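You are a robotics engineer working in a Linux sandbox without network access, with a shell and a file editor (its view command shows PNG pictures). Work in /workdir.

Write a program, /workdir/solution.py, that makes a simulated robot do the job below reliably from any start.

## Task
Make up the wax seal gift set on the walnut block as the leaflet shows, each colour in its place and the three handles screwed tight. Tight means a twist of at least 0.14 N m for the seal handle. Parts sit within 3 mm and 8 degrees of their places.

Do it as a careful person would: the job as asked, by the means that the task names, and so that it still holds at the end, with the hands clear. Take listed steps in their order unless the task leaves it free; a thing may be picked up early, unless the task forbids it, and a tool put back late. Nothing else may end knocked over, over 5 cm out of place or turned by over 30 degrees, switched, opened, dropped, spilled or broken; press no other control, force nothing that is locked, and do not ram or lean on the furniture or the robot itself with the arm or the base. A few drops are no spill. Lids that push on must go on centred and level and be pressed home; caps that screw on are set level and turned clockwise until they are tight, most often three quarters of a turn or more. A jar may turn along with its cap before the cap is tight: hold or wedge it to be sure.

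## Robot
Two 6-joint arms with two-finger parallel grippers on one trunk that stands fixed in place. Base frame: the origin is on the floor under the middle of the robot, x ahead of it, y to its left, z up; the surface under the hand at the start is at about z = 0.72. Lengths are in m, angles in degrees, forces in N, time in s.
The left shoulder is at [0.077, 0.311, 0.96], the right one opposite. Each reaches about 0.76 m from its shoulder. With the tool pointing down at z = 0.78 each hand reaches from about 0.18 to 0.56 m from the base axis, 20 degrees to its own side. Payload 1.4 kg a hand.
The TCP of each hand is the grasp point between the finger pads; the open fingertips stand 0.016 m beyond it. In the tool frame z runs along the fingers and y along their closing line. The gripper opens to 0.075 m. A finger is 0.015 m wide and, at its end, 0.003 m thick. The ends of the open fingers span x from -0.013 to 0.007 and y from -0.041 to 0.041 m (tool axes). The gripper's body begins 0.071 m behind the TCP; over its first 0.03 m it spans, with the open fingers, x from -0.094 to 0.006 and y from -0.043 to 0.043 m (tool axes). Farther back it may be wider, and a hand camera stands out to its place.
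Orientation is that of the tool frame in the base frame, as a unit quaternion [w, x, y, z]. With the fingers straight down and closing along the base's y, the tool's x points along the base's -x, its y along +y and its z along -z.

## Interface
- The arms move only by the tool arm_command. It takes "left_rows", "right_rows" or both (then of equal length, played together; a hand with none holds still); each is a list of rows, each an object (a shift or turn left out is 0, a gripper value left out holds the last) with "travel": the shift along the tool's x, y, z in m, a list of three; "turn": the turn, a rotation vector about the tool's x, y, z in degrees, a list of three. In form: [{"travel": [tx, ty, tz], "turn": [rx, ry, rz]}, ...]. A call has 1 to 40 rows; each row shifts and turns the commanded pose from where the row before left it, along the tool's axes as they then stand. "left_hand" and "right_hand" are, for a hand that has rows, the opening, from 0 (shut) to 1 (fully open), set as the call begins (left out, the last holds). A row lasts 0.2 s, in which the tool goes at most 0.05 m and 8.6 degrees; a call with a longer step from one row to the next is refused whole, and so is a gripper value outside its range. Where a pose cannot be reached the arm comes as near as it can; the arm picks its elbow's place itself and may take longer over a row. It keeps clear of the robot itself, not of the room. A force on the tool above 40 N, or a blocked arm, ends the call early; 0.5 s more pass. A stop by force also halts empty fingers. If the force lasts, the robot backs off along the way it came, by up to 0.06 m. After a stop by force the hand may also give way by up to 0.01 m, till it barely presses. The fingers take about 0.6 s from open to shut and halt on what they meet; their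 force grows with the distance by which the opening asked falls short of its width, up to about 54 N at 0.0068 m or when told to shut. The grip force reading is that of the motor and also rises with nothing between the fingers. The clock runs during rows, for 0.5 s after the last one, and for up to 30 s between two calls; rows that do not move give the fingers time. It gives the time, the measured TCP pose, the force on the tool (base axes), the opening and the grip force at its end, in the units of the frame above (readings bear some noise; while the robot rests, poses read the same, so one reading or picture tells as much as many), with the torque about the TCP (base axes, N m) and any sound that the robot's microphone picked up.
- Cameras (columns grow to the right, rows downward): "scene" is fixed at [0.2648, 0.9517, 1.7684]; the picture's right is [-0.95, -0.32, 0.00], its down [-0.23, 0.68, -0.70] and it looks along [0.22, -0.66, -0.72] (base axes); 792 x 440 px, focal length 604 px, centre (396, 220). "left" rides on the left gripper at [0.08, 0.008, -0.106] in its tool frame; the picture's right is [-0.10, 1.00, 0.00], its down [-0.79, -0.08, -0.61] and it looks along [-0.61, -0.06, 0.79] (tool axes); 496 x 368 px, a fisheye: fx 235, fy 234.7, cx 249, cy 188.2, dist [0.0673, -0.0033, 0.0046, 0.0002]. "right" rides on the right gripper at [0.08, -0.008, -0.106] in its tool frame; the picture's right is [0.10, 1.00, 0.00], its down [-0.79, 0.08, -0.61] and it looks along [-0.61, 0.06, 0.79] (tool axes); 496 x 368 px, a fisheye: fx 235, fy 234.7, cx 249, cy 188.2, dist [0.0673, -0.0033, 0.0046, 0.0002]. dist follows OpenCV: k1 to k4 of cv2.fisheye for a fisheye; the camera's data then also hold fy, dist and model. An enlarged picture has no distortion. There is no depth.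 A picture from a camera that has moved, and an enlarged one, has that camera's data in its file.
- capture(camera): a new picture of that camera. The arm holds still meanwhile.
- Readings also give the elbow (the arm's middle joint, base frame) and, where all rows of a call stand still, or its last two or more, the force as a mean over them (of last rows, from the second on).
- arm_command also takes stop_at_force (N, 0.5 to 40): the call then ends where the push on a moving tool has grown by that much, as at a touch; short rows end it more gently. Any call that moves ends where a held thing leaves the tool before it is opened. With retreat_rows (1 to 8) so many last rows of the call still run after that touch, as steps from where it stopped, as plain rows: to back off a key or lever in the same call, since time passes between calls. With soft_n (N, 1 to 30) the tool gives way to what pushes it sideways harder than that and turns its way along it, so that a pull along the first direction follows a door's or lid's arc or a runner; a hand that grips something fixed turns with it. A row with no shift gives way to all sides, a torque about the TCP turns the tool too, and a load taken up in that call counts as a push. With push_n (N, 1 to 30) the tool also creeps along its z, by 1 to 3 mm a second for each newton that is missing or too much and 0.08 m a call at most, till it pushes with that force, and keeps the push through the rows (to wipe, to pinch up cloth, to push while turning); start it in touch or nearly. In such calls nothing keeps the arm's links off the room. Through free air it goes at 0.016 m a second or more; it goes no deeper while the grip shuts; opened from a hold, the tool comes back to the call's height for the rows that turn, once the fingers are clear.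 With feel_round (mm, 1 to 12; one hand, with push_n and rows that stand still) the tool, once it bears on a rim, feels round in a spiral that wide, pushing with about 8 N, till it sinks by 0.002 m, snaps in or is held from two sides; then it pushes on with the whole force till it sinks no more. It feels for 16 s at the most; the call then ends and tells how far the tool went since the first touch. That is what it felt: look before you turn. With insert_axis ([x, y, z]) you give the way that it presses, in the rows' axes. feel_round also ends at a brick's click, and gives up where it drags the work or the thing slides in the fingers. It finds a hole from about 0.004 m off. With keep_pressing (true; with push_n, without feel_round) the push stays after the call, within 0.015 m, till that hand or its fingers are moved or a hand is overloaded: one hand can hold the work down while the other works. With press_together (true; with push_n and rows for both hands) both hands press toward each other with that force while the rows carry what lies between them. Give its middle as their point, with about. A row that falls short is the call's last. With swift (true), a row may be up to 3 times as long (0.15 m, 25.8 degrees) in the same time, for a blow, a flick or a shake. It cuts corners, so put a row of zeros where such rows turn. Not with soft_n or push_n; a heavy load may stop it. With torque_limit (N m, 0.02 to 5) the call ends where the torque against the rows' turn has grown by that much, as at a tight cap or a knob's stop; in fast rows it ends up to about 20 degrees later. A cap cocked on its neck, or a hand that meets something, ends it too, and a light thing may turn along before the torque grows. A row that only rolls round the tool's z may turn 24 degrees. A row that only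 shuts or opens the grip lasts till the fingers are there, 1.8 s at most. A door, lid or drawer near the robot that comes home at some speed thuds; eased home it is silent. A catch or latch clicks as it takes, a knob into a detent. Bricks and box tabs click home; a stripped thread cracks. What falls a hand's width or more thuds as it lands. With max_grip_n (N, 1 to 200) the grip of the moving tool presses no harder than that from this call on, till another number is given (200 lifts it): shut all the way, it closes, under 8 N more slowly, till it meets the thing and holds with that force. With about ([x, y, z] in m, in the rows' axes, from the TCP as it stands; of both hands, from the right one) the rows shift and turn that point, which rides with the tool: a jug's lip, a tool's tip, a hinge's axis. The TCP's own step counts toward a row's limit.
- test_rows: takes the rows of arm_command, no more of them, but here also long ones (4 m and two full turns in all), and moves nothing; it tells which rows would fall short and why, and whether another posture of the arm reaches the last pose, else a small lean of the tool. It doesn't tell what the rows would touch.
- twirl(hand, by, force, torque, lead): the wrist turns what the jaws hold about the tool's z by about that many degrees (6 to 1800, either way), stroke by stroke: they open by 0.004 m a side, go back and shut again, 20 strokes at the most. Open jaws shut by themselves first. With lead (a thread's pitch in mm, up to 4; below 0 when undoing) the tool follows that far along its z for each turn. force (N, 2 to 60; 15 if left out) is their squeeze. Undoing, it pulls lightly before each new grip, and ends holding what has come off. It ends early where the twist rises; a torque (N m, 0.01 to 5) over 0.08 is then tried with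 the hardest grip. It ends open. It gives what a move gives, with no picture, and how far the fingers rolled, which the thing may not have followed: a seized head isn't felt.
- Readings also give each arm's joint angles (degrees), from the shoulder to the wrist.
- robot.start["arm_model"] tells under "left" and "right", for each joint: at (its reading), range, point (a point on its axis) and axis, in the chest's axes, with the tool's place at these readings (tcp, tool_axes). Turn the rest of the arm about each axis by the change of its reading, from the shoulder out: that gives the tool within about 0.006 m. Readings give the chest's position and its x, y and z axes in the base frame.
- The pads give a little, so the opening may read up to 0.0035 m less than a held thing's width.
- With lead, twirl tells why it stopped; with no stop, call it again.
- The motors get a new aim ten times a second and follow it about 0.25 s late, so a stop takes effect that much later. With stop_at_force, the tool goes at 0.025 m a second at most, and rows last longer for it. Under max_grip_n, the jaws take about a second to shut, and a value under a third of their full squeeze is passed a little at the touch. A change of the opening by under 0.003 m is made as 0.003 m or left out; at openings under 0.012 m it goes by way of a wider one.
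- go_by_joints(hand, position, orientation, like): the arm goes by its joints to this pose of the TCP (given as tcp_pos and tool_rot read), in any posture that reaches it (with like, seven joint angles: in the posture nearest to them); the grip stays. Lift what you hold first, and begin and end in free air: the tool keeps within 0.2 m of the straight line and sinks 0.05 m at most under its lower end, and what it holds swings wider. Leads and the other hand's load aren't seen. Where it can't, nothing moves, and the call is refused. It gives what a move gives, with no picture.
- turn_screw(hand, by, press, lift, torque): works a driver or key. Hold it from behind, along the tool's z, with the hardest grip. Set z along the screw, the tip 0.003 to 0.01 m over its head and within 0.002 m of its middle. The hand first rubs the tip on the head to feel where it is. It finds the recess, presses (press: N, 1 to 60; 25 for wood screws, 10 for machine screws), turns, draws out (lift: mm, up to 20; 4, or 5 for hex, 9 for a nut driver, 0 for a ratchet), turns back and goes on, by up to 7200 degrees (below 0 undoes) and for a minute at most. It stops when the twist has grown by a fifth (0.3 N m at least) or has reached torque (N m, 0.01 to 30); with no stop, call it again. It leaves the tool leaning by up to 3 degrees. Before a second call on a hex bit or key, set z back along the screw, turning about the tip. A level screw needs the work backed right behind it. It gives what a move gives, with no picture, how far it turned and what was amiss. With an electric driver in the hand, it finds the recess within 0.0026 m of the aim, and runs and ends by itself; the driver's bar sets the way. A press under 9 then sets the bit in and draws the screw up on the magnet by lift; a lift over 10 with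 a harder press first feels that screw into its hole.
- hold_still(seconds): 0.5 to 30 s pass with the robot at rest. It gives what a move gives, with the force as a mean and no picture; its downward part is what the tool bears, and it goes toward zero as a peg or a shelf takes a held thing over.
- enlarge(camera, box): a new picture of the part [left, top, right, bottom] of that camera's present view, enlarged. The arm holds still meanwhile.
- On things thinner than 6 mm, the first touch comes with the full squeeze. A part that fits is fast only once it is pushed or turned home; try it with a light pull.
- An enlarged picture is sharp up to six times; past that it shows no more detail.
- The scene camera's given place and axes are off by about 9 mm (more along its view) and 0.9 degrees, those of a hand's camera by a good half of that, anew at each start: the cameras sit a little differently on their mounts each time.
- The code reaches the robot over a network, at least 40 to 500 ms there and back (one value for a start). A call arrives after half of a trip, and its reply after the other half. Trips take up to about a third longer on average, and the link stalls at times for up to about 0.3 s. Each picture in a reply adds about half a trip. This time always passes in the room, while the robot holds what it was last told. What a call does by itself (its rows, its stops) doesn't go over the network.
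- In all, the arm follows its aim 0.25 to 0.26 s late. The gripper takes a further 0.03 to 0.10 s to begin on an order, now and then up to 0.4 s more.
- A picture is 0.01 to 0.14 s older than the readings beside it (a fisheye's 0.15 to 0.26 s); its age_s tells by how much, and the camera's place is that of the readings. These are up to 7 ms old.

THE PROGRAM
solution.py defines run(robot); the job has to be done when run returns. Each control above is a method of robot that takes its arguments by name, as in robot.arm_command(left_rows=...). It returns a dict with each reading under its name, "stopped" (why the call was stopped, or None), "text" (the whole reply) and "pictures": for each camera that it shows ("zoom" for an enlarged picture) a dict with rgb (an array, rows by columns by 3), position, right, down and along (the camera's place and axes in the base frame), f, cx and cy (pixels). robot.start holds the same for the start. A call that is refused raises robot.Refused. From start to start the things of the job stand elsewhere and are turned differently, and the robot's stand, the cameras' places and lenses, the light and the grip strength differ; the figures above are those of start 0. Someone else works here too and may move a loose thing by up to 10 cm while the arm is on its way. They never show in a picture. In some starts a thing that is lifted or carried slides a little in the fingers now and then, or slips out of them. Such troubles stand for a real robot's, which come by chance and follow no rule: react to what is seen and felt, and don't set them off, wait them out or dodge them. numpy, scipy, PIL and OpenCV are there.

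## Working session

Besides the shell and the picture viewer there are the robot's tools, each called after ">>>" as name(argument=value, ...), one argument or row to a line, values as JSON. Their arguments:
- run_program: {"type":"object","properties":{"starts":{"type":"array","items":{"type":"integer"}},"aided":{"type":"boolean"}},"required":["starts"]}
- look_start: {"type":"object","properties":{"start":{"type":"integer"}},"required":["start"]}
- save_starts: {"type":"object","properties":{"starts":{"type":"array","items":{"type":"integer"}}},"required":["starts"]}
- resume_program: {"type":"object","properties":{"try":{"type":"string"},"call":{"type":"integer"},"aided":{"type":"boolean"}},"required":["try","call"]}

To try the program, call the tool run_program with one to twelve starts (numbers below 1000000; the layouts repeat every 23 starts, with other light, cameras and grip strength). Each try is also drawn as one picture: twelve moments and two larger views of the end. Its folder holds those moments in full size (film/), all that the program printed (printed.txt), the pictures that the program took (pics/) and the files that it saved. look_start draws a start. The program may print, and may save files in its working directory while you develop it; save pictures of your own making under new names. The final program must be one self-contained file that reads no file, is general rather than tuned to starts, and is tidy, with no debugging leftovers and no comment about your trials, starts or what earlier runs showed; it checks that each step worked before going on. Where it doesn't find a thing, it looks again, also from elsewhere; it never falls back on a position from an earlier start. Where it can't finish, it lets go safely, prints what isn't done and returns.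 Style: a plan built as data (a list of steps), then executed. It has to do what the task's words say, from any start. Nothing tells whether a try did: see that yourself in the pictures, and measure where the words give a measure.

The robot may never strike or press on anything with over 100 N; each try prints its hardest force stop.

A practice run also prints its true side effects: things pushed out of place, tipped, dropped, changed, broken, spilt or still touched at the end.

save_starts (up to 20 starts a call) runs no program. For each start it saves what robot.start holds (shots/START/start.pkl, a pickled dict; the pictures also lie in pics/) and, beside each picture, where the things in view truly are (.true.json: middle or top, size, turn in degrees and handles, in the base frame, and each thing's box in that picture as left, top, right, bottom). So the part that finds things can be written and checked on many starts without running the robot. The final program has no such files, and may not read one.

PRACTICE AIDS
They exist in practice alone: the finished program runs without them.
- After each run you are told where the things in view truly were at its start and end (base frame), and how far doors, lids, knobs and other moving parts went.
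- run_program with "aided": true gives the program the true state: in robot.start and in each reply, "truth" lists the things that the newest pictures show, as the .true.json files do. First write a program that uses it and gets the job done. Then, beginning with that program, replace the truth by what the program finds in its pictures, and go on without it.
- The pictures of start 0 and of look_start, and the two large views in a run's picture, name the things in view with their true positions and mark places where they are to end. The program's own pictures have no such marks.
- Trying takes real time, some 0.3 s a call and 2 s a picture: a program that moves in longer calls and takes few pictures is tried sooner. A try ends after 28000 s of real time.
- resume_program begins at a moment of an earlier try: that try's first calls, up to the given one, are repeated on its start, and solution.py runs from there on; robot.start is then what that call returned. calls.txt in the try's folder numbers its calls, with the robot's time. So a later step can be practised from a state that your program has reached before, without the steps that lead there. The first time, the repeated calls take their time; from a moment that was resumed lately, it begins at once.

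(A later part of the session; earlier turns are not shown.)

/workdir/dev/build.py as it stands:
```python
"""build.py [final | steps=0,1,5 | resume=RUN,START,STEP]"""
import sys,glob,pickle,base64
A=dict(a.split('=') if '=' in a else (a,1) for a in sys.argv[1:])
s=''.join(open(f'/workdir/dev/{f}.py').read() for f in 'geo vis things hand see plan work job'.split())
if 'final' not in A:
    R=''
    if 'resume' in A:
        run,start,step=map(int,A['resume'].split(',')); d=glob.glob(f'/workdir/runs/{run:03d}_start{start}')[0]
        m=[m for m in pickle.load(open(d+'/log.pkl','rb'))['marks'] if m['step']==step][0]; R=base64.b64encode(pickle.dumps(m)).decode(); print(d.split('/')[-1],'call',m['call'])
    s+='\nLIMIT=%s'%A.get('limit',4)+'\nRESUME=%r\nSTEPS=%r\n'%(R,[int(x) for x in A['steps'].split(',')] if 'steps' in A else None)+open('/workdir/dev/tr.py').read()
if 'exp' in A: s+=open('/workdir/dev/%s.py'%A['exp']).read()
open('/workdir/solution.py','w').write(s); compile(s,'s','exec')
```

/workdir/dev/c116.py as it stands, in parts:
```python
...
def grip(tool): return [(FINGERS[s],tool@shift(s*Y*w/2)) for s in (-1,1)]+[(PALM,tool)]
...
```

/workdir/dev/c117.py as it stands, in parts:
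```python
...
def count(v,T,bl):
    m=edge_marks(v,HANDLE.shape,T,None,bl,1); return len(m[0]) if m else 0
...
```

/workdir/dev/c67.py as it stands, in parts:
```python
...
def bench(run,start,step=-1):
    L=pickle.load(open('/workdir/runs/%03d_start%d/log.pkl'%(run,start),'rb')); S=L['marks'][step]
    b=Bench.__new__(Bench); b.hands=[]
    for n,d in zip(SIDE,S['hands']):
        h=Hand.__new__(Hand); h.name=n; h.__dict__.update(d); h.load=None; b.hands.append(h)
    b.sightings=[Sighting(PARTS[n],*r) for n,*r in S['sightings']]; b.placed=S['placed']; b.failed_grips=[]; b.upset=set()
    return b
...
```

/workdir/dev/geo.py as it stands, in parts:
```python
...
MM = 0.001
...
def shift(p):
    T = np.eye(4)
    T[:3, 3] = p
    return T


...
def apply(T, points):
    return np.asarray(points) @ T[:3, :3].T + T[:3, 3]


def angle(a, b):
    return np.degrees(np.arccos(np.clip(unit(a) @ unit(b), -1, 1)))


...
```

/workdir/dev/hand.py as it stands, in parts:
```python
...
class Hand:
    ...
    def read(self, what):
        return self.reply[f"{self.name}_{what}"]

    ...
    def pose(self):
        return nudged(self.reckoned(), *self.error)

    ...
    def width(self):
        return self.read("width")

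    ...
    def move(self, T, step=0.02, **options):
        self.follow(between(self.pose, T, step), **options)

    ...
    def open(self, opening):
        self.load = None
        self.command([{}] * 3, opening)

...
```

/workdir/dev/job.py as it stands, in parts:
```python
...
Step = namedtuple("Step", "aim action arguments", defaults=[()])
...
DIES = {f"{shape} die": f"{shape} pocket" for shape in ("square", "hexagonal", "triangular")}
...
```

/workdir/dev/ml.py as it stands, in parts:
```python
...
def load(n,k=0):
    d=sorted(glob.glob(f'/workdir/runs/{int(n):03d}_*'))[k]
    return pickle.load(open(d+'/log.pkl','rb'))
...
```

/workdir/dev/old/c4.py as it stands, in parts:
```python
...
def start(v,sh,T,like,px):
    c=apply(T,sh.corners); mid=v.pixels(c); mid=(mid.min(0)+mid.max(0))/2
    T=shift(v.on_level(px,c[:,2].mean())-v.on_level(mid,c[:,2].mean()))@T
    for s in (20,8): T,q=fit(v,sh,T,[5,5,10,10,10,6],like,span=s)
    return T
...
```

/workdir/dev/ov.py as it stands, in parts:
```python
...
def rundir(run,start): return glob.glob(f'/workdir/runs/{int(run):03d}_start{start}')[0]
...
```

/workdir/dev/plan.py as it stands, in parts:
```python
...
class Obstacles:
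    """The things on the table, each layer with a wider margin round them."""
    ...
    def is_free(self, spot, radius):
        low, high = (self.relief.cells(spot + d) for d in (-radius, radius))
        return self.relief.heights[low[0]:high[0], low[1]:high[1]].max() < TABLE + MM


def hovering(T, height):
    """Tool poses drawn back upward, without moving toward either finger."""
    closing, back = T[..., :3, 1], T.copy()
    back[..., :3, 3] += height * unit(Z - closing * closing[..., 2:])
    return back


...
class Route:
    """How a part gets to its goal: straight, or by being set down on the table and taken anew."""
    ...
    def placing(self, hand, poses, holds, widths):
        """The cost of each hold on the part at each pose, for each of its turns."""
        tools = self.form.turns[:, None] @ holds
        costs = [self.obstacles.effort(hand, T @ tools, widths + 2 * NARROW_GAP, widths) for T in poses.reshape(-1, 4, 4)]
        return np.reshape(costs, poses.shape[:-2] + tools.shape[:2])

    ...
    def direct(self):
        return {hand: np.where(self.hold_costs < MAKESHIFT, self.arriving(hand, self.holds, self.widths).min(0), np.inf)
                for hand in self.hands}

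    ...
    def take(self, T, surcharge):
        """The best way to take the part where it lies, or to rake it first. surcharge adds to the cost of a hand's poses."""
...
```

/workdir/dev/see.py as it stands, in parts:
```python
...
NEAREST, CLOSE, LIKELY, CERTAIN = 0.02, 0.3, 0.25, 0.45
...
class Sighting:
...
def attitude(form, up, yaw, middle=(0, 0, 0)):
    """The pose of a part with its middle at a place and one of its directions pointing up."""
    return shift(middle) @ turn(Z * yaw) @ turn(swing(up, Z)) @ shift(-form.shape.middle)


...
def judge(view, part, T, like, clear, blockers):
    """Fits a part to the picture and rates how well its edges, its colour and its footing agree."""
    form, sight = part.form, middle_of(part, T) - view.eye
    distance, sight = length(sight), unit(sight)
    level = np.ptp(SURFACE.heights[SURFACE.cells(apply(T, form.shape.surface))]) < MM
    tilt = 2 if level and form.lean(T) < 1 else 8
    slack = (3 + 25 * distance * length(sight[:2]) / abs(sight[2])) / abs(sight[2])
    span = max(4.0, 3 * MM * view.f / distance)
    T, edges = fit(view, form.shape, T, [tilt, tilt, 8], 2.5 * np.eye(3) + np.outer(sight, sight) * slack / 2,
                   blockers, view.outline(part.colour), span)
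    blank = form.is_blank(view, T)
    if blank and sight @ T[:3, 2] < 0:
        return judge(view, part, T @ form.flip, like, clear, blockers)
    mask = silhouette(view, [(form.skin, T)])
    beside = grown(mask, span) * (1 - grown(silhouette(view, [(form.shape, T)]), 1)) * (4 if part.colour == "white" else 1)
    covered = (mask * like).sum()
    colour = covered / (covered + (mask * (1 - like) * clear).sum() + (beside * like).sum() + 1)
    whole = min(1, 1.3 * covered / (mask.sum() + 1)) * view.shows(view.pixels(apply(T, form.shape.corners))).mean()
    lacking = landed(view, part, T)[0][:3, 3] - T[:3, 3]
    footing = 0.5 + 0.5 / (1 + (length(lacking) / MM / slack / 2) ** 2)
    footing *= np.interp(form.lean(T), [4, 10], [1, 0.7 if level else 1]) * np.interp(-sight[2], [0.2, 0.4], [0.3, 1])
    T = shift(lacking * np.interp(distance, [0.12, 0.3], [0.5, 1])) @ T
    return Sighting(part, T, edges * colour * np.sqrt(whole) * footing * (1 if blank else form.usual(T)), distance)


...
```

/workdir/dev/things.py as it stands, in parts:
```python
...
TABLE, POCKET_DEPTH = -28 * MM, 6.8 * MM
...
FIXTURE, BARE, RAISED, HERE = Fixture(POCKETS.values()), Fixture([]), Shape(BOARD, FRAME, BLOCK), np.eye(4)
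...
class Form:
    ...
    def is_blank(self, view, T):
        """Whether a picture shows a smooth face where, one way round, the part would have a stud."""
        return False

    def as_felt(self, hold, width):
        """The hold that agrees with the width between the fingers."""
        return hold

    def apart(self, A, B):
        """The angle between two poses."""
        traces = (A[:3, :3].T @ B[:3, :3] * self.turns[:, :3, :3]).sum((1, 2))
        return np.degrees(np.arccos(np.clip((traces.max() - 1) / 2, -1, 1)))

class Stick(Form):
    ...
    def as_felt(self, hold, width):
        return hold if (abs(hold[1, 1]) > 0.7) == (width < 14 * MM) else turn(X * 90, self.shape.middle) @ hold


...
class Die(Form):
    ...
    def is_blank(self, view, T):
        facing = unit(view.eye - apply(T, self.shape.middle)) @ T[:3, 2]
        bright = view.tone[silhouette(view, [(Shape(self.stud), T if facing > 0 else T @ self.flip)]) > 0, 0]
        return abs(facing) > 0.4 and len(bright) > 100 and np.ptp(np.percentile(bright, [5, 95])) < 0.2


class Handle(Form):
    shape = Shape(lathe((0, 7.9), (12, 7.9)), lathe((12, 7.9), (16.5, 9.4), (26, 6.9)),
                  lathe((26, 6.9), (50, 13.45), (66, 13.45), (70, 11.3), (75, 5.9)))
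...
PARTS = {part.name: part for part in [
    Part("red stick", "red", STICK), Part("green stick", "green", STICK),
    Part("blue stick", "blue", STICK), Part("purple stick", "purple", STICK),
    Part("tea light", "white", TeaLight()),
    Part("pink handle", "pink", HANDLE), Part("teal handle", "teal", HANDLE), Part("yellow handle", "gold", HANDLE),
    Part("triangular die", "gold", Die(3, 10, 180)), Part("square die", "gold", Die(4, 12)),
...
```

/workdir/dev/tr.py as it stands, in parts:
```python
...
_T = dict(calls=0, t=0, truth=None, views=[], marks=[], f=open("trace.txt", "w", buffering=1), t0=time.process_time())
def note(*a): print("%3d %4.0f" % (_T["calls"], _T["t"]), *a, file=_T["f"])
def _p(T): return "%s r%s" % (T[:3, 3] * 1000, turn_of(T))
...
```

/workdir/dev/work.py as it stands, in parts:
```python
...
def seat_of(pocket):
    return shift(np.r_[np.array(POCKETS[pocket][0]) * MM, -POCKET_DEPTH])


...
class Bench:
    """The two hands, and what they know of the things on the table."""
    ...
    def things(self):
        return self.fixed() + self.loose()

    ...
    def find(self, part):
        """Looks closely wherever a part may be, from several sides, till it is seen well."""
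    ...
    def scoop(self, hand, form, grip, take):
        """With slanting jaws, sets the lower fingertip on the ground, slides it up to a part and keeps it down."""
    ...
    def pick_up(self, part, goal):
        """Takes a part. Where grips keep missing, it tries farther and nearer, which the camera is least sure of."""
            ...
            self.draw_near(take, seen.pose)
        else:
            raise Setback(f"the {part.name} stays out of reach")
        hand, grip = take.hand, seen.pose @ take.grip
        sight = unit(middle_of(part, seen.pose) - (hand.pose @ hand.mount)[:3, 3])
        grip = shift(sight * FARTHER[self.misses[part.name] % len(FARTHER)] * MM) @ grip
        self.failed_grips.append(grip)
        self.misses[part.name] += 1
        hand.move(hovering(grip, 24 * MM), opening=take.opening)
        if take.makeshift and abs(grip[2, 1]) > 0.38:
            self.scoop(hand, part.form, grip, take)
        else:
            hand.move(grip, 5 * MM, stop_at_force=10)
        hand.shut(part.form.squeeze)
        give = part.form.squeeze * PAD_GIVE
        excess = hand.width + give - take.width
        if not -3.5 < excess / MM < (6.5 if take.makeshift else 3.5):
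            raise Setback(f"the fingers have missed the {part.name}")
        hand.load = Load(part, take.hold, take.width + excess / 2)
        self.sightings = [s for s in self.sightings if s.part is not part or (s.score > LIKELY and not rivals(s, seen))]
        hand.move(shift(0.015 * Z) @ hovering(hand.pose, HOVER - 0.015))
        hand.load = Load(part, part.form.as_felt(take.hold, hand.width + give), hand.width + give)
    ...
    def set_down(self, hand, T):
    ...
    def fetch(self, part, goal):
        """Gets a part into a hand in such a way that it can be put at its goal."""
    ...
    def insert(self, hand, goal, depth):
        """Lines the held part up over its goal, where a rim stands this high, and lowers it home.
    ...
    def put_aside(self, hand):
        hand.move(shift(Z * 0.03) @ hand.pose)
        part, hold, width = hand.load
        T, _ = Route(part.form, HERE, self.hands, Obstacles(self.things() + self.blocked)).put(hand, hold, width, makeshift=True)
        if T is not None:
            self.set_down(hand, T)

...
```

View /tmp/m.png

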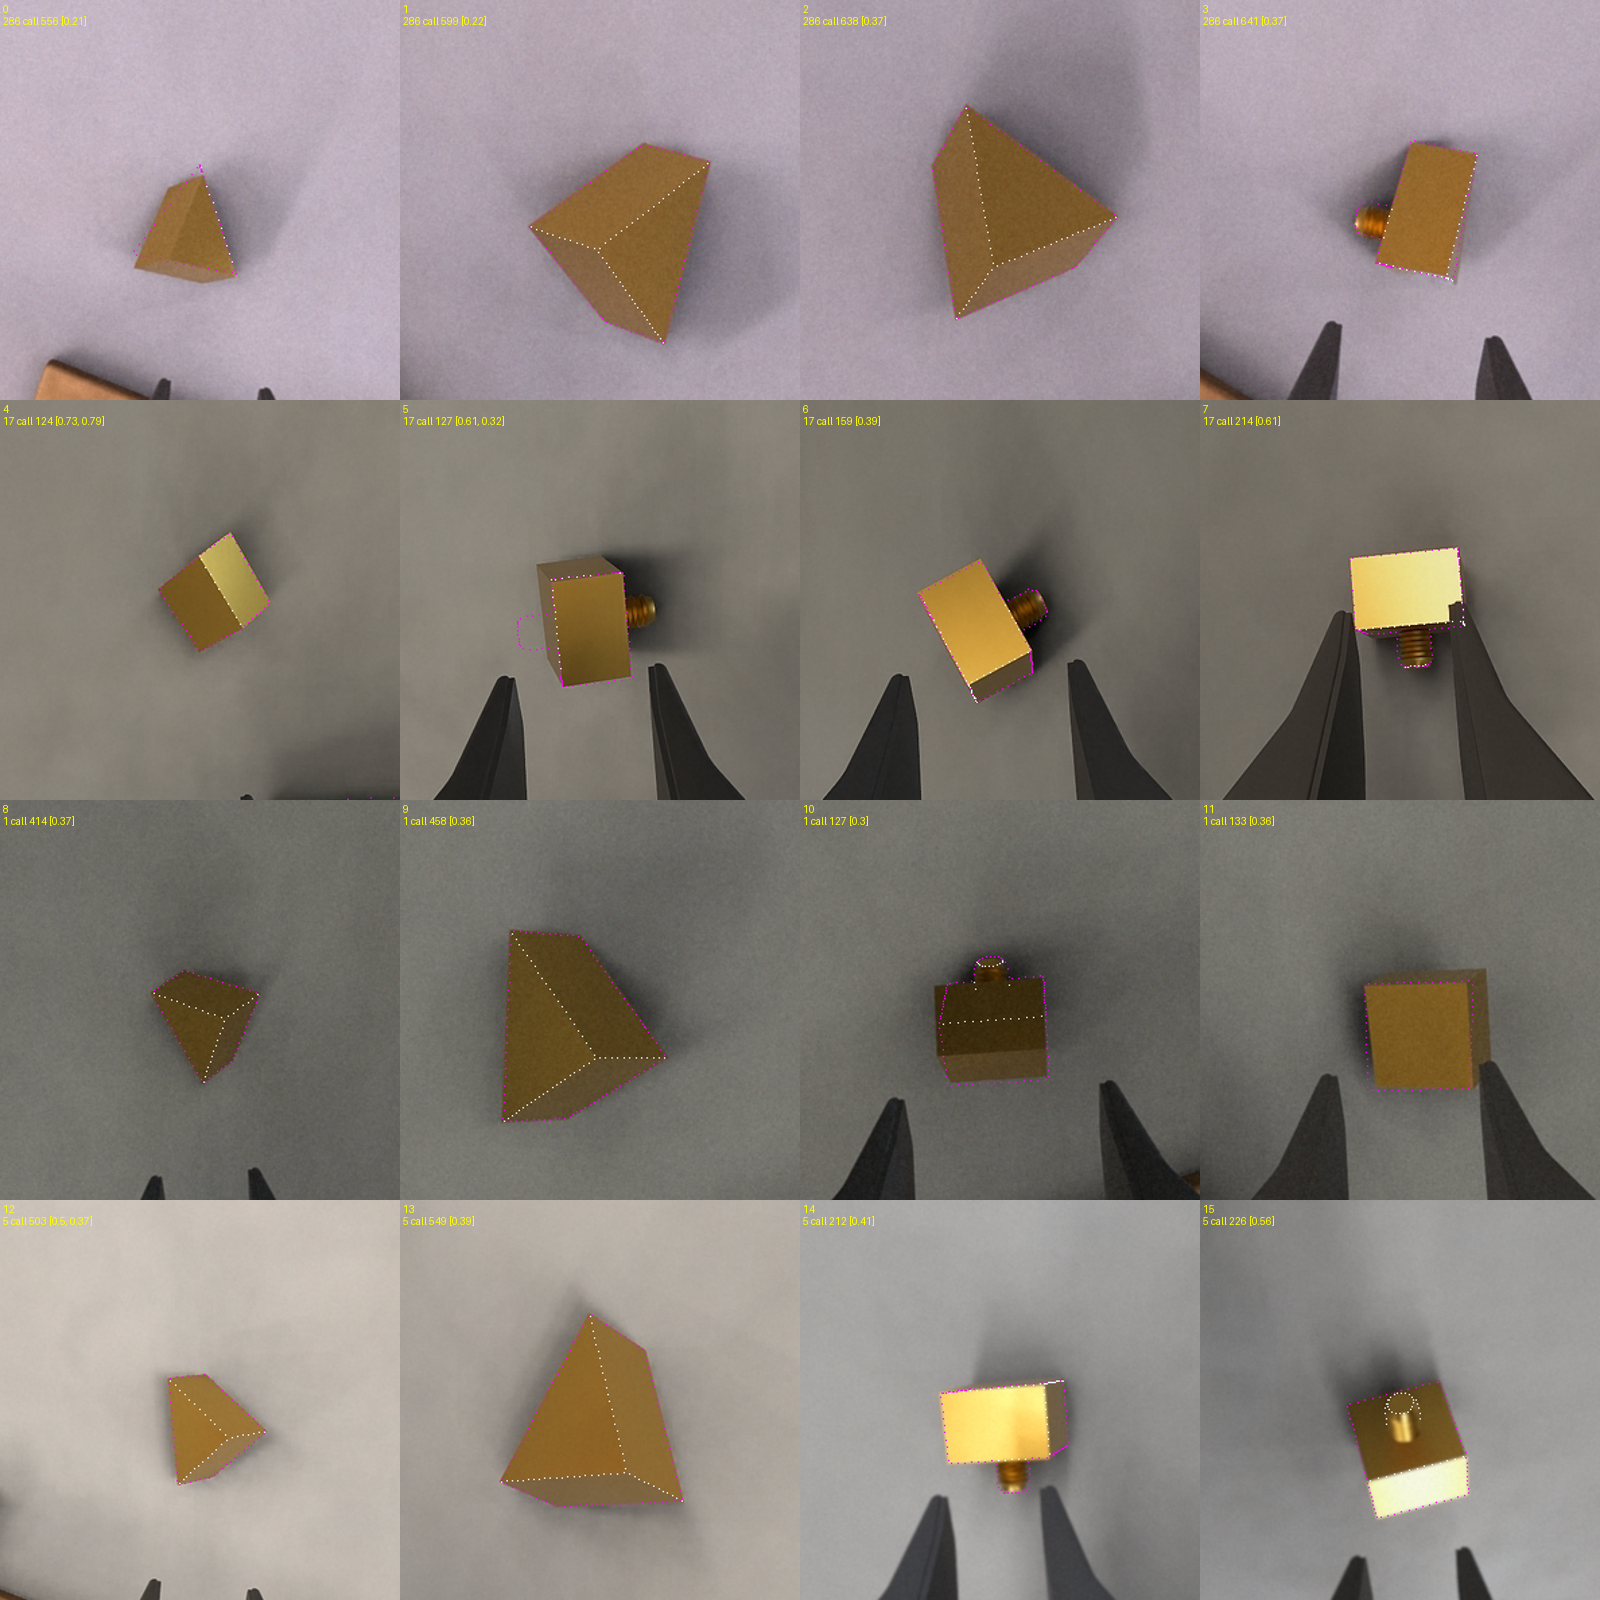

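```bash
cd /workdir/dev; python3 - <<'E'
import re
def sub(f,a,b):
    s=open(f).read(); assert s.count(a)==1,(f,a,s.count(a)); open(f,'w').write(s.replace(a,b))
sub('see.py',"    blank = form.is_blank(view, T)\n","    blank = distance < CLOSE and form.is_blank(view, T)\n")
sub('things.py','''    def as_felt(self, hold, width):
        """The hold that agrees with the width between the fingers."""
        return hold
''','''    def as_felt(self, hold, width):
        """The hold that agrees with the width between the fingers."""
        return hold

    def berth(self, T, width):
        """A level shift that keeps the fingertips off the part on their way down to a grip of this width."""
        return np.zeros(3)
''')
sub('things.py','''        return abs(facing) > 0.4 and len(bright) > 100 and np.ptp(np.percentile(bright, [5, 95])) < 0.2
''','''        return abs(facing) > 0.4 and len(bright) > 100 and np.ptp(np.percentile(bright, [5, 95])) < 0.2

    def berth(self, T, width):
        return 5 * MM * T[:3, 2] * [1, 1, 0] * (width < 10 * MM and T[2, 2] < 0.5)
''')
sub('work.py','''        hand.move(hovering(grip, 24 * MM), opening=take.opening)
        if take.makeshift and abs(grip[2, 1]) > 0.38:
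            self.scoop(hand, part.form, grip, take)
        else:
            hand.move(grip, 5 * MM, stop_at_force=10)
''','''        berth = part.form.berth(seen.pose, take.width)
        hand.move(hovering(shift(berth) @ grip, 24 * MM), opening=take.opening)
        if take.makeshift and abs(grip[2, 1]) > 0.38:
            self.scoop(hand, part.form, grip, take)
        else:
            hand.move(shift(berth) @ grip, 5 * MM, stop_at_force=10)
        if berth.any():
            hand.move(shift(-0.4 * berth) @ grip, 2 * MM)
''')
E
cat > e15.py <<'E'


def _onside(bench, k):
    name = list(DIES)[(0, 0, 0, 0, 0, 0, 0, 1, 1, 2, 2)[k]]
    part, rng = PARTS[name], np.random.default_rng(int(abs(bench.hands[0].base[1, 3]) * 1e4) + k + _T["calls"])
    hand, T = bench.fetch(part, seat_of(DIES[name]))
    obstacles = Obstacles(bench.things())
    route = Route(part.form, HERE, bench.hands, obstacles)
    best = (np.inf, None)
    for _ in range(400):
        spot = apply(bench.hands[0].base, [rng.uniform(0.28, 0.36), rng.uniform(-0.4, 0.4), 0])
        if not obstacles.is_free(spot, 0.05):
            continue
        goal = attitude(part.form, part.form.rests[1], rng.uniform(0, 360), spot)
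        goal = shift(Z * (TABLE + 0.5 * MM - apply(goal, part.form.shape.corners)[:, 2].min())) @ goal
        cost = route.placing(hand, goal, hand.load.hold[None], np.array([hand.load.width]))[:, 0]
        best = min(best, (cost.min(), goal @ part.form.turns[cost.argmin()]), key=lambda b: b[0])
        if best[0] < 2.5:
            break
    bench.set_down(hand, best[1])
    note("ONSIDE", part.name, _p(best[1]))
    bench.failed_grips.clear()


PLAN = PLAN[:2] + [Step("on its side: %s %d" % (("square", "square", "square", "square", "square", "square", "square", "hexagonal", "hexagonal", "triangular", "triangular")[k], k), _onside, (k,)) for k in range(11)]
ROUNDS = (3,)
E
python3 build.py limit=15 exp=e15; OMP_NUM_THREADS=1 python3 ov.py 50 239 101 1 500
```

```text
(no output)
```

>>> run_program(
  starts=[1,5,17,9],
  aided=true,
)

```text
start 1: the program ran to its end; ended at 1658 s after 1054 calls; force stops 1, the hardest at 43 N; side effects: none; picture: runs/057_start1/film.png
truly, at the start (base frame, m): square seal die middle [0.631, -0.363, 0.732], turned 136.0 degrees; hexagonal seal die middle [0.61, -0.279, 0.741], turned 50.0 degrees; triangular seal die middle [0.489, -0.151, 0.741], turned 179.0 degrees; sealing wax stick middle [0.498, 0.31, 0.736], turned -87.0 degrees; sealing wax stick middle [0.562, 0.378, 0.736], turned -173.0 degrees; sealing wax stick middle [0.442, 0.223, 0.736], turned -170.0 degrees; sealing wax stick middle [0.378, 0.399, 0.727], turned -4.0 degrees; tea light middle [0.546, 0.237, 0.737], turned 45.0 degrees; seal handle middle [0.389, -0.137, 0.738], turned 148.0 degrees; seal handle middle [0.377, -0.281, 0.734], turned -155.0 degrees; seal handle middle [0.499, -0.348, 0.738], turned -130.0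 degrees; folded blue t-shirt middle [0.29, -0.747, 0.751], turned -89.0 degrees; round stamp middle [0.46, -0.67, 0.736], turned -90.0 degrees; walnut gift block middle [0.515, 0.025, 0.738], turned -90.0 degrees; seal set kit board middle [0.515, 0.025, 0.732], turned -90.0 degrees; folded blue t-shirt middle [0.294, -0.754, 0.73], turned -91.0 degrees
truly, at the end (base frame, m): square seal die middle [0.336, -0.191, 0.732], turned -160.0 degrees; hexagonal seal die middle [0.342, -0.013, 0.732], turned 130.0 degrees; triangular seal die middle [0.349, 0.136, 0.732], turned -30.0 degrees; sealing wax stick middle [0.498, 0.31, 0.736], turned -87.0 degrees; sealing wax stick middle [0.562, 0.378, 0.736], turned -173.0 degrees; sealing wax stick middle [0.442, 0.223, 0.736], turned -170.0 degrees; sealing wax stick middle [0.378, 0.399, 0.727], turned -4.0 degrees; tea light middle [0.546, 0.237, 0.737], turned 45.0 degrees; seal handle middle [0.389, -0.137, 0.738], turned 148.0 degrees; seal handle middle [0.377, -0.281, 0.734], turned -155.0 degrees; seal handle middle [0.499, -0.348, 0.738], turned -130.0 degrees; round stamp middle [0.46, -0.67, 0.736], turned -90.0 degrees; folded blue t-shirt middle [0.29, -0.747, 0.751], turned -89.0 degrees; folded blue t-shirt middle [0.294, -0.754, 0.73], turned -91.0 degrees
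 (n?,k),(k,m?)->(n?,m?) requires 1)
Setback on the way to on its side: hexagonal 7: matmul: Input operand 1 does not have enough dimensions (has 0, gufunc core with signature (n?,k),(k,m?)->(n?,m?) requires 1)
Setback on the way to on its side: hexagonal 7: matmul: Input operand 1 does not have enough dimensions (has 0, gufunc core with signature (n?,k),(k,m?)->(n?,m?) requires 1)
Setback on the way to on its side: hexagonal 7: matmul: Input operand 1 does not have enough dimensions (has 0, gufunc core with signature (n?,k),(k,m?)->(n?,m?) requires 1)
Setback on the way to on its side: hexagonal 8: matmul: Input operand 1 does not have enough dimensions (has 0, gufunc core with signature (n?,k),(k,m?)->(n?,m?) requires 1)
Setback on the way to on its side: hexagonal 8: matmul: Input operand 1 does not have enough dimensions (has 0, gufunc core with signature (n?,k),(k,m?)->(n?,m?) requires 1)
Setback on the way to on its side: hexagonal 8: matmul: Input operand 1 does not have enough dimensions (has 0, gufunc core with signature (n?,k),(k,m?)->(n?,m?) requires 1)
Setback on the way to on its side: triangular 9: matmul: Input operand 1 does not have enough dimensions (has 0, gufunc core with signature (n?,k),(k,m?)->(n?,m?) requires 1)
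Setback on the way to on its side: triangular 9: matmul: Input operand 1 does not have enough dimensions (has 0, gufunc core with signature (n?,k),(k,m?)->(n?,m?) requires 1)
Setback on the way to on its side: triangular 9: matmul: Input operand 1 does not have enough dimensions (has 0, gufunc core with signature (n?,k),(k,m?)->(n?,m?) requires 1)
Setback on the way to on its side: triangular 10: matmul: Input operand 1 does not have enough dimensions (has 0, gufunc core with signature (n?,k),(k,m?)->(n?,m?) requires 1)
Setback on the way to on its side: triangular 10: matmul: Input operand 1 does not have enough dimensions (has 0, gufunc core with signature (n?,k),(k,m?)->(n?,m?) requires 1)
Setback on the way to on its side: triangular 10: matmul: Input operand 1 does not have enough dimensions (has 0, gufunc core with signature (n?,k),(k,m?)->(n?,m?) requires 1)
Not done: on its side: square 0
Not done: on its side: square 1
Not done: on its side: square 2
Not done: on its side: square 3
Not done: on its side: square 4
Not done: on its side: square 5
Not done: on its side: square 6
Not done: on its side: hexagonal 7
Not done: on its side: hexagonal 8
Not done: on its side: triangular 9
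Not done: on its side: triangular 10

start 5: the program ran to its end; ended at 1711 s after 1071 calls; force stops 1, the hardest at 47 N; side effects: none; picture: runs/057_start5/film.png
truly, at the start (base frame, m): square seal die middle [0.628, -0.286, 0.741], turned -38.0 degrees; hexagonal seal die middle [0.614, -0.364, 0.741], turned -111.0 degrees; triangular seal die middle [0.509, -0.332, 0.741], turned 164.0 degrees; sealing wax stick middle [0.46, 0.315, 0.727], turned -84.0 degrees; sealing wax stick middle [0.594, 0.301, 0.735], turned -53.0 degrees; sealing wax stick middle [0.426, 0.079, 0.736], turned -87.0 degrees; sealing wax stick middle [0.492, 0.213, 0.736], turned -29.0 degrees; tea light middle [0.376, 0.186, 0.728], turned -57.0 degrees; seal handle middle [0.602, -0.296, 0.741], turned -161.0 degrees; seal handle middle [0.389, -0.306, 0.738], turned 119.0 degrees; seal handle middle [0.464, -0.417, 0.741], turned -104.0 degrees; folded blue t-shirt middle [0.29, -0.847, 0.751], turned -89.0 degrees; round stamp middle [0.46, -0.77, 0.736], turned -90.0 degrees; folded blue t-shirt middle [0.294, -0.854, 0.73], turned -91.0 degrees; embossing roller carrier plate middle [0.66, 0.715, 0.865], slid to 0.0 (shut 0.0, open 0.25)
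truly, at the end (base frame, m): square seal die middle [0.34, -0.228, 0.732], turned -90.0 degrees; hexagonal seal die middle [0.305, -0.297, 0.733], turned -15.0 degrees; triangular seal die middle [0.332, 0.008, 0.732], turned -110.0 degrees; sealing wax stick middle [0.46, 0.315, 0.727], turned -84.0 degrees; sealing wax stick middle [0.594, 0.301, 0.735], turned -53.0 degrees; sealing wax stick middle [0.426, 0.079, 0.736], turned -87.0 degrees; sealing wax stick middle [0.492, 0.213, 0.736], turned -29.0 degrees; tea light middle [0.376, 0.186, 0.728], turned -57.0 degrees; seal handle middle [0.596, -0.297, 0.741], turned -33.0 degrees; seal handle middle [0.389, -0.306, 0.738], turned 119.0 degrees; seal handle middle [0.465, -0.417, 0.741], turned -104.0 degrees; round stamp middle [0.46, -0.77, 0.736], turned -90.0 degrees
truly, parts that move: embossing roller carrier plate slides from 0 (shut) to 250 (open) mm: 0 at the start, 0 to 0 on the way, 0 at the end
ough dimensions (has 0, gufunc core with signature (n?,k),(k,m?)->(n?,m?) requires 1)
Setback on the way to on its side: square 6: matmul: Input operand 1 does not have enough dimensions (has 0, gufunc core with signature (n?,k),(k,m?)->(n?,m?) requires 1)
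Setback on the way to on its side: square 6: matmul: Input operand 1 does not have enough dimensions (has 0, gufunc core with signature (n?,k),(k,m?)->(n?,m?) requires 1)
Setback on the way to on its side: square 6: matmul: Input operand 1 does not have enough dimensions (has 0, gufunc core with signature (n?,k),(k,m?)->(n?,m?) requires 1)
Setback on the way to on its side: hexagonal 7: the hexagonal die has slipped
Setback on the way to on its side: hexagonal 7: matmul: Input operand 1 does not have enough dimensions (has 0, gufunc core with signature (n?,k),(k,m?)->(n?,m?) requires 1)
Setback on the way to on its side: hexagonal 7: matmul: Input operand 1 does not have enough dimensions (has 0, gufunc core with signature (n?,k),(k,m?)->(n?,m?) requires 1)
Setback on the way to on its side: hexagonal 8: the fingers have missed the hexagonal die
Setback on the way to on its side: triangular 9: matmul: Input operand 1 does not have enough dimensions (has 0, gufunc core with signature (n?,k),(k,m?)->(n?,m?) requires 1)
Setback on the way to on its side: triangular 9: matmul: Input operand 1 does not have enough dimensions (has 0, gufunc core with signature (n?,k),(k,m?)->(n?,m?) requires 1)
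Setback on the way to on its side: triangular 9: matmul: Input operand 1 does not have enough dimensions (has 0, gufunc core with signature (n?,k),(k,m?)->(n?,m?) requires 1)
Setback on the way to on its side: triangular 10: matmul: Input operand 1 does not have enough dimensions (has 0, gufunc core with signature (n?,k),(k,m?)->(n?,m?) requires 1)
Setback on the way to on its side: triangular 10: matmul: Input operand 1 does not have enough dimensions (has 0, gufunc core with signature (n?,k),(k,m?)->(n?,m?) requires 1)
Setback on the way to on its side: triangular 10: matmul: Input operand 1 does not have enough dimensions (has 0, gufunc core with signature (n?,k),(k,m?)->(n?,m?) requires 1)
Not done: on its side: square 0
Not done: on its side: square 1
Not done: on its side: square 2
Not done: on its side: square 3
Not done: on its side: square 4
Not done: on its side: square 5
Not done: on its side: square 6
Not done: on its side: hexagonal 7
Not done: on its side: triangular 9
Not done: on its side: triangular 10

start 17: the program ran to its end; ended at 1610 s after 1093 calls; force stops 0; side effects: none; picture: runs/057_start17/film.png
truly, at the start (base frame, m): square seal die middle [0.403, -0.121, 0.741], turned 28.0 degrees; hexagonal seal die middle [0.381, -0.298, 0.732], turned -17.0 degrees; triangular seal die middle [0.458, -0.315, 0.732], turned 100.0 degrees; sealing wax stick middle [0.43, 0.366, 0.736], turned -130.0 degrees; sealing wax stick middle [0.383, 0.151, 0.734], turned 149.0 degrees; sealing wax stick middle [0.508, 0.462, 0.733], turned 132.0 degrees; sealing wax stick middle [0.377, 0.463, 0.727], turned -85.0 degrees; tea light middle [0.611, 0.392, 0.737], turned 40.0 degrees; seal handle middle [0.292, -0.17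, 0.732], turned 151.0 degrees; seal handle middle [0.484, -0.187, 0.741], turned -158.0 degrees; seal handle middle [0.655, -0.222, 0.732], turned 87.0 degrees; folded blue t-shirt middle [0.29, -0.697, 0.751], turned -89.0 degrees; folded blue t-shirt middle [0.294, -0.704, 0.73], turned -91.0 degrees; round stamp middle [0.46, -0.62, 0.736], turned -90.0 degrees
truly, at the end (base frame, m): square seal die middle [0.319, 0.187, 0.732], turned 90.0 degrees; hexagonal seal die middle [0.335, -0.009, 0.732], turned -161.0 degrees; triangular seal die middle [0.318, 0.276, 0.732], turned -130.0 degrees; sealing wax stick middle [0.43, 0.366, 0.736], turned -130.0 degrees; sealing wax stick middle [0.384, 0.151, 0.734], turned 149.0 degrees; sealing wax stick middle [0.508, 0.462, 0.733], turned 132.0 degrees; sealing wax stick middle [0.377, 0.463, 0.727], turned -85.0 degrees; tea light middle [0.611, 0.392, 0.737], turned 40.0 degrees; seal handle middle [0.292, -0.17, 0.732], turned 151.0 degrees; seal handle middle [0.484, -0.187, 0.741], turned -158.0 degrees; seal handle middle [0.655, -0.222, 0.732], turned 87.0 degrees; round stamp middle [0.46, -0.62, 0.736], turned -90.0 degrees; folded blue t-shirt middle [0.29, -0.697, 0.751], turned -89.0 degrees; folded blue t-shirt middle [0.294, -0.704, 0.73], turned -91.0 degrees
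 (n?,k),(k,m?)->(n?,m?) requires 1)
Setback on the way to on its side: hexagonal 7: matmul: Input operand 1 does not have enough dimensions (has 0, gufunc core with signature (n?,k),(k,m?)->(n?,m?) requires 1)
Setback on the way to on its side: hexagonal 7: matmul: Input operand 1 does not have enough dimensions (has 0, gufunc core with signature (n?,k),(k,m?)->(n?,m?) requires 1)
Setback on the way to on its side: hexagonal 7: matmul: Input operand 1 does not have enough dimensions (has 0, gufunc core with signature (n?,k),(k,m?)->(n?,m?) requires 1)
Setback on the way to on its side: hexagonal 8: matmul: Input operand 1 does not have enough dimensions (has 0, gufunc core with signature (n?,k),(k,m?)->(n?,m?) requires 1)
Setback on the way to on its side: hexagonal 8: matmul: Input operand 1 does not have enough dimensions (has 0, gufunc core with signature (n?,k),(k,m?)->(n?,m?) requires 1)
Setback on the way to on its side: hexagonal 8: matmul: Input operand 1 does not have enough dimensions (has 0, gufunc core with signature (n?,k),(k,m?)->(n?,m?) requires 1)
Setback on the way to on its side: triangular 9: matmul: Input operand 1 does not have enough dimensions (has 0, gufunc core with signature (n?,k),(k,m?)->(n?,m?) requires 1)
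Setback on the way to on its side: triangular 9: matmul: Input operand 1 does not have enough dimensions (has 0, gufunc core with signature (n?,k),(k,m?)->(n?,m?) requires 1)
Setback on the way to on its side: triangular 9: matmul: Input operand 1 does not have enough dimensions (has 0, gufunc core with signature (n?,k),(k,m?)->(n?,m?) requires 1)
Setback on the way to on its side: triangular 10: matmul: Input operand 1 does not have enough dimensions (has 0, gufunc core with signature (n?,k),(k,m?)->(n?,m?) requires 1)
Setback on the way to on its side: triangular 10: matmul: Input operand 1 does not have enough dimensions (has 0, gufunc core with signature (n?,k),(k,m?)->(n?,m?) requires 1)
Setback on the way to on its side: triangular 10: matmul: Input operand 1 does not have enough dimensions (has 0, gufunc core with signature (n?,k),(k,m?)->(n?,m?) requires 1)
Not done: on its side: square 0
Not done: on its side: square 1
Not done: on its side: square 2
Not done: on its side: square 3
Not done: on its side: square 4
Not done: on its side: square 5
Not done: on its side: square 6
Not done: on its side: hexagonal 7
Not done: on its side: hexagonal 8
Not done: on its side: triangular 9
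Not done: on its side: triangular 10

start 9: the program ran to its end; ended at 1648 s after 1078 calls; force stops 0; side effects: none; picture: runs/057_start9/film.png
truly, at the start (base frame, m): square seal die middle [0.613, -0.263, 0.741], turned 133.0 degrees; hexagonal seal die middle [0.428, -0.148, 0.741], turned -24.0 degrees; triangular seal die middle [0.371, 0.122, 0.732], turned 66.0 degrees; sealing wax stick middle [0.53, 0.33, 0.736], turned -92.0 degrees; sealing wax stick middle [0.382, 0.199, 0.734], turned 32.0 degrees; sealing wax stick middle [0.375, 0.401, 0.726], turned 40.0 degrees; sealing wax stick middle [0.467, 0.392, 0.736], turned 145.0 degrees; tea light middle [0.56, 0.375, 0.737], turned -84.0 degrees; seal handle middle [0.503, -0.245, 0.743], turned -175.0 degrees; seal handle middle [0.488, -0.156, 0.741], turned -23.0 degrees; seal handle middle [0.737, -0.053, 0.732], turned 7.0 degrees; walnut gift block middle [0.515, 0.025, 0.738], turned -90.0 degrees; seal set kit board middle [0.515, 0.025, 0.732], turned -90.0 degrees; folded blue t-shirt middle [0.29, -0.747, 0.751], turned -89.0 degrees; round stamp middle [0.46, -0.67, 0.736], turned -90.0 degrees; folded blue t-shirt middle [0.294, -0.754, 0.73], turned -91.0 degrees
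truly, at the end (base frame, m): square seal die middle [0.32, -0.004, 0.732], turned -120.0 degrees; hexagonal seal die middle [0.321, -0.14, 0.732], turned 10.0 degrees; triangular seal die middle [0.325, 0.321, 0.732], turned -90.0 degrees; sealing wax stick middle [0.53, 0.33, 0.736], turned -92.0 degrees; sealing wax stick middle [0.382, 0.199, 0.734], turned 32.0 degrees; sealing wax stick middle [0.375, 0.401, 0.726], turned 40.0 degrees; sealing wax stick middle [0.467, 0.392, 0.736], turned 145.0 degrees; tea light middle [0.56, 0.375, 0.737], turned -84.0 degrees; seal handle middle [0.503, -0.245, 0.743], turned 176.0 degrees; seal handle middle [0.488, -0.156, 0.741], turned -23.0 degrees; seal handle middle [0.737, -0.053, 0.732], turned 7.0 degrees; folded blue t-shirt middle [0.29, -0.747, 0.751], turned -89.0 degrees; round stamp middle [0.46, -0.67, 0.736], turned -90.0 degrees; folded blue t-shirt middle [0.294, -0.754, 0.73], turned -91.0 degrees
 (n?,k),(k,m?)->(n?,m?) requires 1)
Setback on the way to on its side: hexagonal 7: matmul: Input operand 1 does not have enough dimensions (has 0, gufunc core with signature (n?,k),(k,m?)->(n?,m?) requires 1)
Setback on the way to on its side: hexagonal 7: matmul: Input operand 1 does not have enough dimensions (has 0, gufunc core with signature (n?,k),(k,m?)->(n?,m?) requires 1)
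Setback on the way to on its side: hexagonal 7: matmul: Input operand 1 does not have enough dimensions (has 0, gufunc core with signature (n?,k),(k,m?)->(n?,m?) requires 1)
Setback on the way to on its side: hexagonal 8: matmul: Input operand 1 does not have enough dimensions (has 0, gufunc core with signature (n?,k),(k,m?)->(n?,m?) requires 1)
Setback on the way to on its side: hexagonal 8: matmul: Input operand 1 does not have enough dimensions (has 0, gufunc core with signature (n?,k),(k,m?)->(n?,m?) requires 1)
Setback on the way to on its side: hexagonal 8: matmul: Input operand 1 does not have enough dimensions (has 0, gufunc core with signature (n?,k),(k,m?)->(n?,m?) requires 1)
Setback on the way to on its side: triangular 9: matmul: Input operand 1 does not have enough dimensions (has 0, gufunc core with signature (n?,k),(k,m?)->(n?,m?) requires 1)
Setback on the way to on its side: triangular 9: matmul: Input operand 1 does not have enough dimensions (has 0, gufunc core with signature (n?,k),(k,m?)->(n?,m?) requires 1)
Setback on the way to on its side: triangular 9: matmul: Input operand 1 does not have enough dimensions (has 0, gufunc core with signature (n?,k),(k,m?)->(n?,m?) requires 1)
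Setback on the way to on its side: triangular 10: matmul: Input operand 1 does not have enough dimensions (has 0, gufunc core with signature (n?,k),(k,m?)->(n?,m?) requires 1)
Setback on the way to on its side: triangular 10: matmul: Input operand 1 does not have enough dimensions (has 0, gufunc core with signature (n?,k),(k,m?)->(n?,m?) requires 1)
Setback on the way to on its side: triangular 10: matmul: Input operand 1 does not have enough dimensions (has 0, gufunc core with signature (n?,k),(k,m?)->(n?,m?) requires 1)
Not done: on its side: square 0
Not done: on its side: square 1
Not done: on its side: square 2
Not done: on its side: square 3
Not done: on its side: square 4
Not done: on its side: square 5
Not done: on its side: square 6
Not done: on its side: hexagonal 7
Not done: on its side: hexagonal 8
Not done: on its side: triangular 9
Not done: on its side: triangular 10
```

View /tmp/m.png

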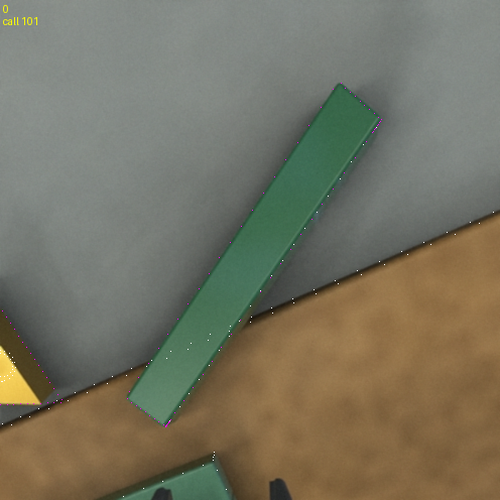

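```bash
cd /workdir/dev; for s in 1 5; do echo "=== $s"; grep -v -E "anchor|settle|board q|Traceback|File|\^\^|^ {4}[a-z]|^$|ValueError" /workdir/runs/057_start$s/trace.txt | grep -B14 -A10 "SETBACK the .* arm was stopped" | cut -c1-230; done; grep -h SETBACK /workdir/runs/057_start*/trace.txt | cut -c10-120 | sort | uniq -c; grep -h " shut " /workdir/runs/057_start*/trace.txt | wc -l
```

```text
=== 1
869 1350    see teal hand 0.31 [-126 -162  -10] t75; triangula 0.74 [ -26 -171   -6] t0 TRUE[ 0 -5 -1] t0
869 1350  take right  cost 0.0 w8 open17 lean20 roll0 skew0 room49
872 1356    loc q0.62 shown0.15 [ 0.1 -0.1  0.2] [-0.3 -2.1 -0.4]
872 1356    see teal hand 0.51 [-125 -161  -10] t76 TRUE[-1 -1  0] t75; triangula 0.65 [ -26 -171   -6] t1 TRUE[ 0 -5 -1] t0
872 1356  take right  cost -1.5 w8 open17 lean21 roll1 skew0 room49
877 1364   shut w6.5 g48.8 F [-2.4, -0.3, 1.1]
879 1366   lag [ 0.2 -0.6 -3.6]
880 1366    fit triangular die q0.71 at [ -25.5 -172.3   22.1] t1.9 moved [-0.6  0.4  0.6] [ 0.1 -0.2 -1.1] TRUE[-1 -4 -1] t2
880 1366  put True [-32.  -40.   -6.8] r[  -0.   -0. -120.]
                      ~~~~~~~~~~~~~~~~^~~
882 1368  put False [-173.5  -35.7  -27.5] r[  0.   0. -60.]
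885 1380    fit triangular die q0.58 at [-171.8  -37.5   14. ] t1.0 moved [-0.4  0.  -0.1] [-0.2  0.1 -0.3] TRUE[ 5 -1 -2] t1
886 1382   ! right F [ 0.5 -1.5 12.3]  
888 1385   ! right F [ 1.1  0.2 12.6] stopped in row 8 (right hand): the force on the tool passed its limit at 43 N (the readings are from after the stop); the commanded pose is now the measured one stopped in row 8 (right hand): 
888 1385 SETBACK the right arm was stopped: stopped in row 8 (right hand): the force on the tool passed its limit at 43 N (the readings are from after the stop); the commanded pose is now the measured one
889 1386   ! right F [ 0.6 -0.1  2.1] stopped in row 2 (right hand): the force on the tool changed by as much as was asked; the commanded pose now lies on the row's line, as far along as the tool got stopped in row 2 (right hand):
890 1387   pressed [ 0.6  0.3 59.6] [ 0.1 -0.1 -0. ] F [0.1, -1.3, 1.3] M [0.03, -0.01, 0.02] w6.5
894 1392 STEP 11 on its side: triangular 9 cpu 185
898 1399    loc q0.67 shown0.25 [-0.3  0.1 -0.1] [ 1.7 -2.7 -1.4]
898 1399    see hexagonal 0.59 [-174  -38  -15] t1 TRUE[ 1  0 -1] t0; triangula 0.52 [-149  -72  -15] t0 TRUE[ 4  3 -1] t0
898 1399  take right  cost 0.3 w8 open17 lean30 roll-0 skew0 room34
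902 1408    see teal hand 0.38 [-126 -159   -9] t75; triangula 0.52 [-149  -69  -15] t1 TRUE[ 4  0 -1] t0; hexagonal 0.69 [-174  -34  -15] t1 TRUE[ 1 -4 -1] t0
902 1408  take right  cost -1.2 w8 open17 lean31 roll-0 skew0 room35
908 1418   shut w6.5 g49.4 F [-0.6, -0.2, 2.8]
910 1420   lag [-1.3 -0.4 -2.5]
=== 5
760 1201 STEP 9 on its side: hexagonal 7 cpu 146
767 1216    see blue stic 0.46 [-86 154  -8] t7 TRUE[-3  0 -4] t0; hexagonal 0.51 [-186   84  -15] t1 TRUE[ 1  0 -1] t0
767 1216  take right  cost 0.6 w8 open17 lean11 roll-0 skew0 room22
772 1229    see hexagonal 0.52 [-186   87  -15] t0 TRUE[ 1 -3 -1] t0
772 1229  take right  cost -0.5 w8 open17 lean20 roll0 skew0 room18
777 1237   shut w6.5 g48.0 F [1.9, 1.8, 4.9]
779 1239   lag [-0.2 -0.9 -4. ]
780 1239    loc q0.72 shown0.14 [-0.5 -0.1 -0.2] [ 0.8 -2.5 -2.9]
780 1239    fit hexagonal die q0.63 at [-185.5   84.5   13.3] t0.5 moved [0.1 0.1 0.3] [-1.2  1.   1.4] TRUE[ 0 -1 -2] t0
780 1239  put True [  36.  -100.    -6.8] r[  -0.   -0. -120.]
                      ~~~~~~~~~~~~~~~~^~~
782 1241  put False [-177.1 -152.3  -27.5] r[  0.   0. -20.]
785 1251    fit hexagonal die q0.61 at [-177.1 -153.3   12.5] t0.4 moved [-0.   0.1  0.1] [-0.   0.1 -0.2] TRUE[0 1 0] t1
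788 1255   ! right F [ 2.2 -0.1 11.2] stopped in row 6 (right hand): the force on the tool passed its limit at 47 N (the readings are from after the stop); the commanded pose is now the measured one stopped in row 6 (right hand): 
788 1255 SETBACK the right arm was stopped: stopped in row 6 (right hand): the force on the tool passed its limit at 47 N (the readings are from after the stop); the commanded pose is now the measured one
789 1256   ! right F [-1.  -0.4  0.6] stopped in row 2 (right hand): the force on the tool changed by as much as was asked; the commanded pose now lies on the row's line, as far along as the tool got stopped in row 2 (right hand):
790 1257   pressed [ 0.7 -0.3 57.7] [ 0.2 -0.1 -0. ] F [-0.9, -0.4, 2.1] M [0.03, 0.02, -0.04] w6.5
793 1260 STEP 10 on its side: hexagonal 8 cpu 151
796 1266    see pink hand 0.86 [-126 -231   -9] t74 TRUE[ 0  0 -1] t75; hexagonal 0.40 [-175 -151   -8] t2 TRUE[ 0 -2 -8] t0; triangula 0.25 [ -17 -248    3] t41
796 1266  take right  cost 0.8 w8 open17 lean22 roll-0 skew0 room19
800 1274    loc q0.64 shown0.09 [0.1 0.2 0. ] [-0.5 -0.9  1.8]
800 1274    see pink hand 0.52 [-126 -231   -9] t76 TRUE[ 0  0 -1] t75; hexagonal 0.40 [-172 -135   -8] t1 TRUE[ -3 -18  -8] t0; square di 0.31 [-176 -152  -15] t1
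800 1274  take right  cost -0.8 w8 open17 lean20 roll-1 skew0 room20
806 1284   shut w0.0 g44.7 F [0.8, 0.4, -1.1]
806 1284 SETBACK the fingers have missed the hexagonal die
      1 SETBACK the fingers have missed the hexagonal die
      1 SETBACK the hexagonal die has slipped
      1 SETBACK the right arm was stopped: stopped in row 6 (right hand): the force on the tool passed its limit at 47 
      1 SETBACK the right arm was stopped: stopped in row 8 (right hand): the force on the tool passed its limit at 43 
      4 SETBACK the square die has slipped
      1 SETBACK the triangular die does not come down on the table
132
```

```bash
cd /workdir/dev; cat > e15.py <<'E'
_KINDS = (0, 0, 0, 0, 0, 0, 0, 0, 1, 1, 1, 2, 2, 2)


def _sides(bench, part, rng):
    obstacles = Obstacles(bench.things())
    for _ in range(600):
        spot = apply(bench.hands[0].base, [rng.uniform(0.28, 0.36), rng.uniform(-0.4, 0.4), 0])
        if obstacles.is_free(spot, 0.05):
            goal = attitude(part.form, part.form.rests[1], rng.uniform(0, 360), spot)
            goal = shift(Z * (TABLE + 0.5 * MM - apply(goal, part.form.shape.corners)[:, 2].min())) @ goal
            yield goal, Route(part.form, goal, bench.hands, obstacles)


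def _onside(bench, k):
    name = list(DIES)[_KINDS[k]]
    part, rng = PARTS[name], np.random.default_rng(int(abs(bench.hands[0].base[1, 3]) * 1e4) + k + _T["calls"])
    if angle(bench.find(part).pose[:3, 2], Z) < 45:
        goal = next(g for g, r in _sides(bench, part, rng) if min(r.direct[h][r.widths < 0.01].min() for h in bench.hands) < 3)
        bench.set_down(*bench.fetch(part, goal))
    hand = bench.pick_up(part, seat_of(DIES[name]))[0].hand
    for goal, route in _sides(bench, part, rng):
        cost = route.placing(hand, goal, hand.load.hold[None], np.array([hand.load.width]))[:, 0]
        if cost.min() < 3:
            bench.set_down(hand, goal @ part.form.turns[cost.argmin()])
            note("ONSIDE", part.name, _p(goal))
            break
    else:
        bench.put_aside(hand)
    bench.failed_grips.clear()
    if _KINDS[k + 1:k + 2] != _KINDS[k:k + 1]:
        bench.find(part)


PLAN = PLAN[:2] + [Step("on its side: %s %d" % (list(DIES)[kind], k), _onside, (k,)) for k, kind in enumerate(_KINDS)]
ROUNDS = (2,)
E
cat > /tmp/t.py <<'E'
import sys; sys.path.insert(0,'/workdir/dev')
from ov import *
exec(open('/workdir/dev/e15.py').read().split('def _onside')[0])
import types
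S=pickle.load(open(rundir(57,1)+'/log.pkl','rb'))['marks'][2]
st=pickle.load(open(sorted(glob.glob('/workdir/shots/*/start.pkl'))[0],'rb'))
b=Bench(types.SimpleNamespace(start=st))
for h,d in zip(b.hands,S['hands']): h.__dict__.update(d)
b.sightings=[Sighting(PARTS[n],*r) for n,*r in S['sightings']]
rng=np.random.default_rng(0)
for n in DIES:
    part=PARTS[n]; G=_sides(b,part,rng); c=[]
    for _ in range(20):
        g,r=next(G); c.append(min(r.direct[h][r.widths<0.01].min() for h in b.hands))
    print(n,np.array(c))
E
OMP_NUM_THREADS=1 python3 /tmp/t.py; python3 build.py limit=15 exp=e15
```

```text
square die [0.29 0.49  inf 0.08 0.23  inf 0.63 2.05 0.49 0.63  inf 2.06 0.37 0.35 1.18 1.57  inf 3.86 0.8  0.65]
hexagonal die [ inf 0.51 0.72 0.65 0.66 0.13 0.36 0.59 3.45 0.25 0.34  inf 0.17 3.76 0.72 0.45  inf 7.22 1.   1.53]
triangular die [ inf 0.18 0.83  inf 0.59 2.26 0.54 0.97 1.16 0.56 0.37 0.4   inf 0.78 0.42 1.53 2.4  1.15  inf 0.33]
```

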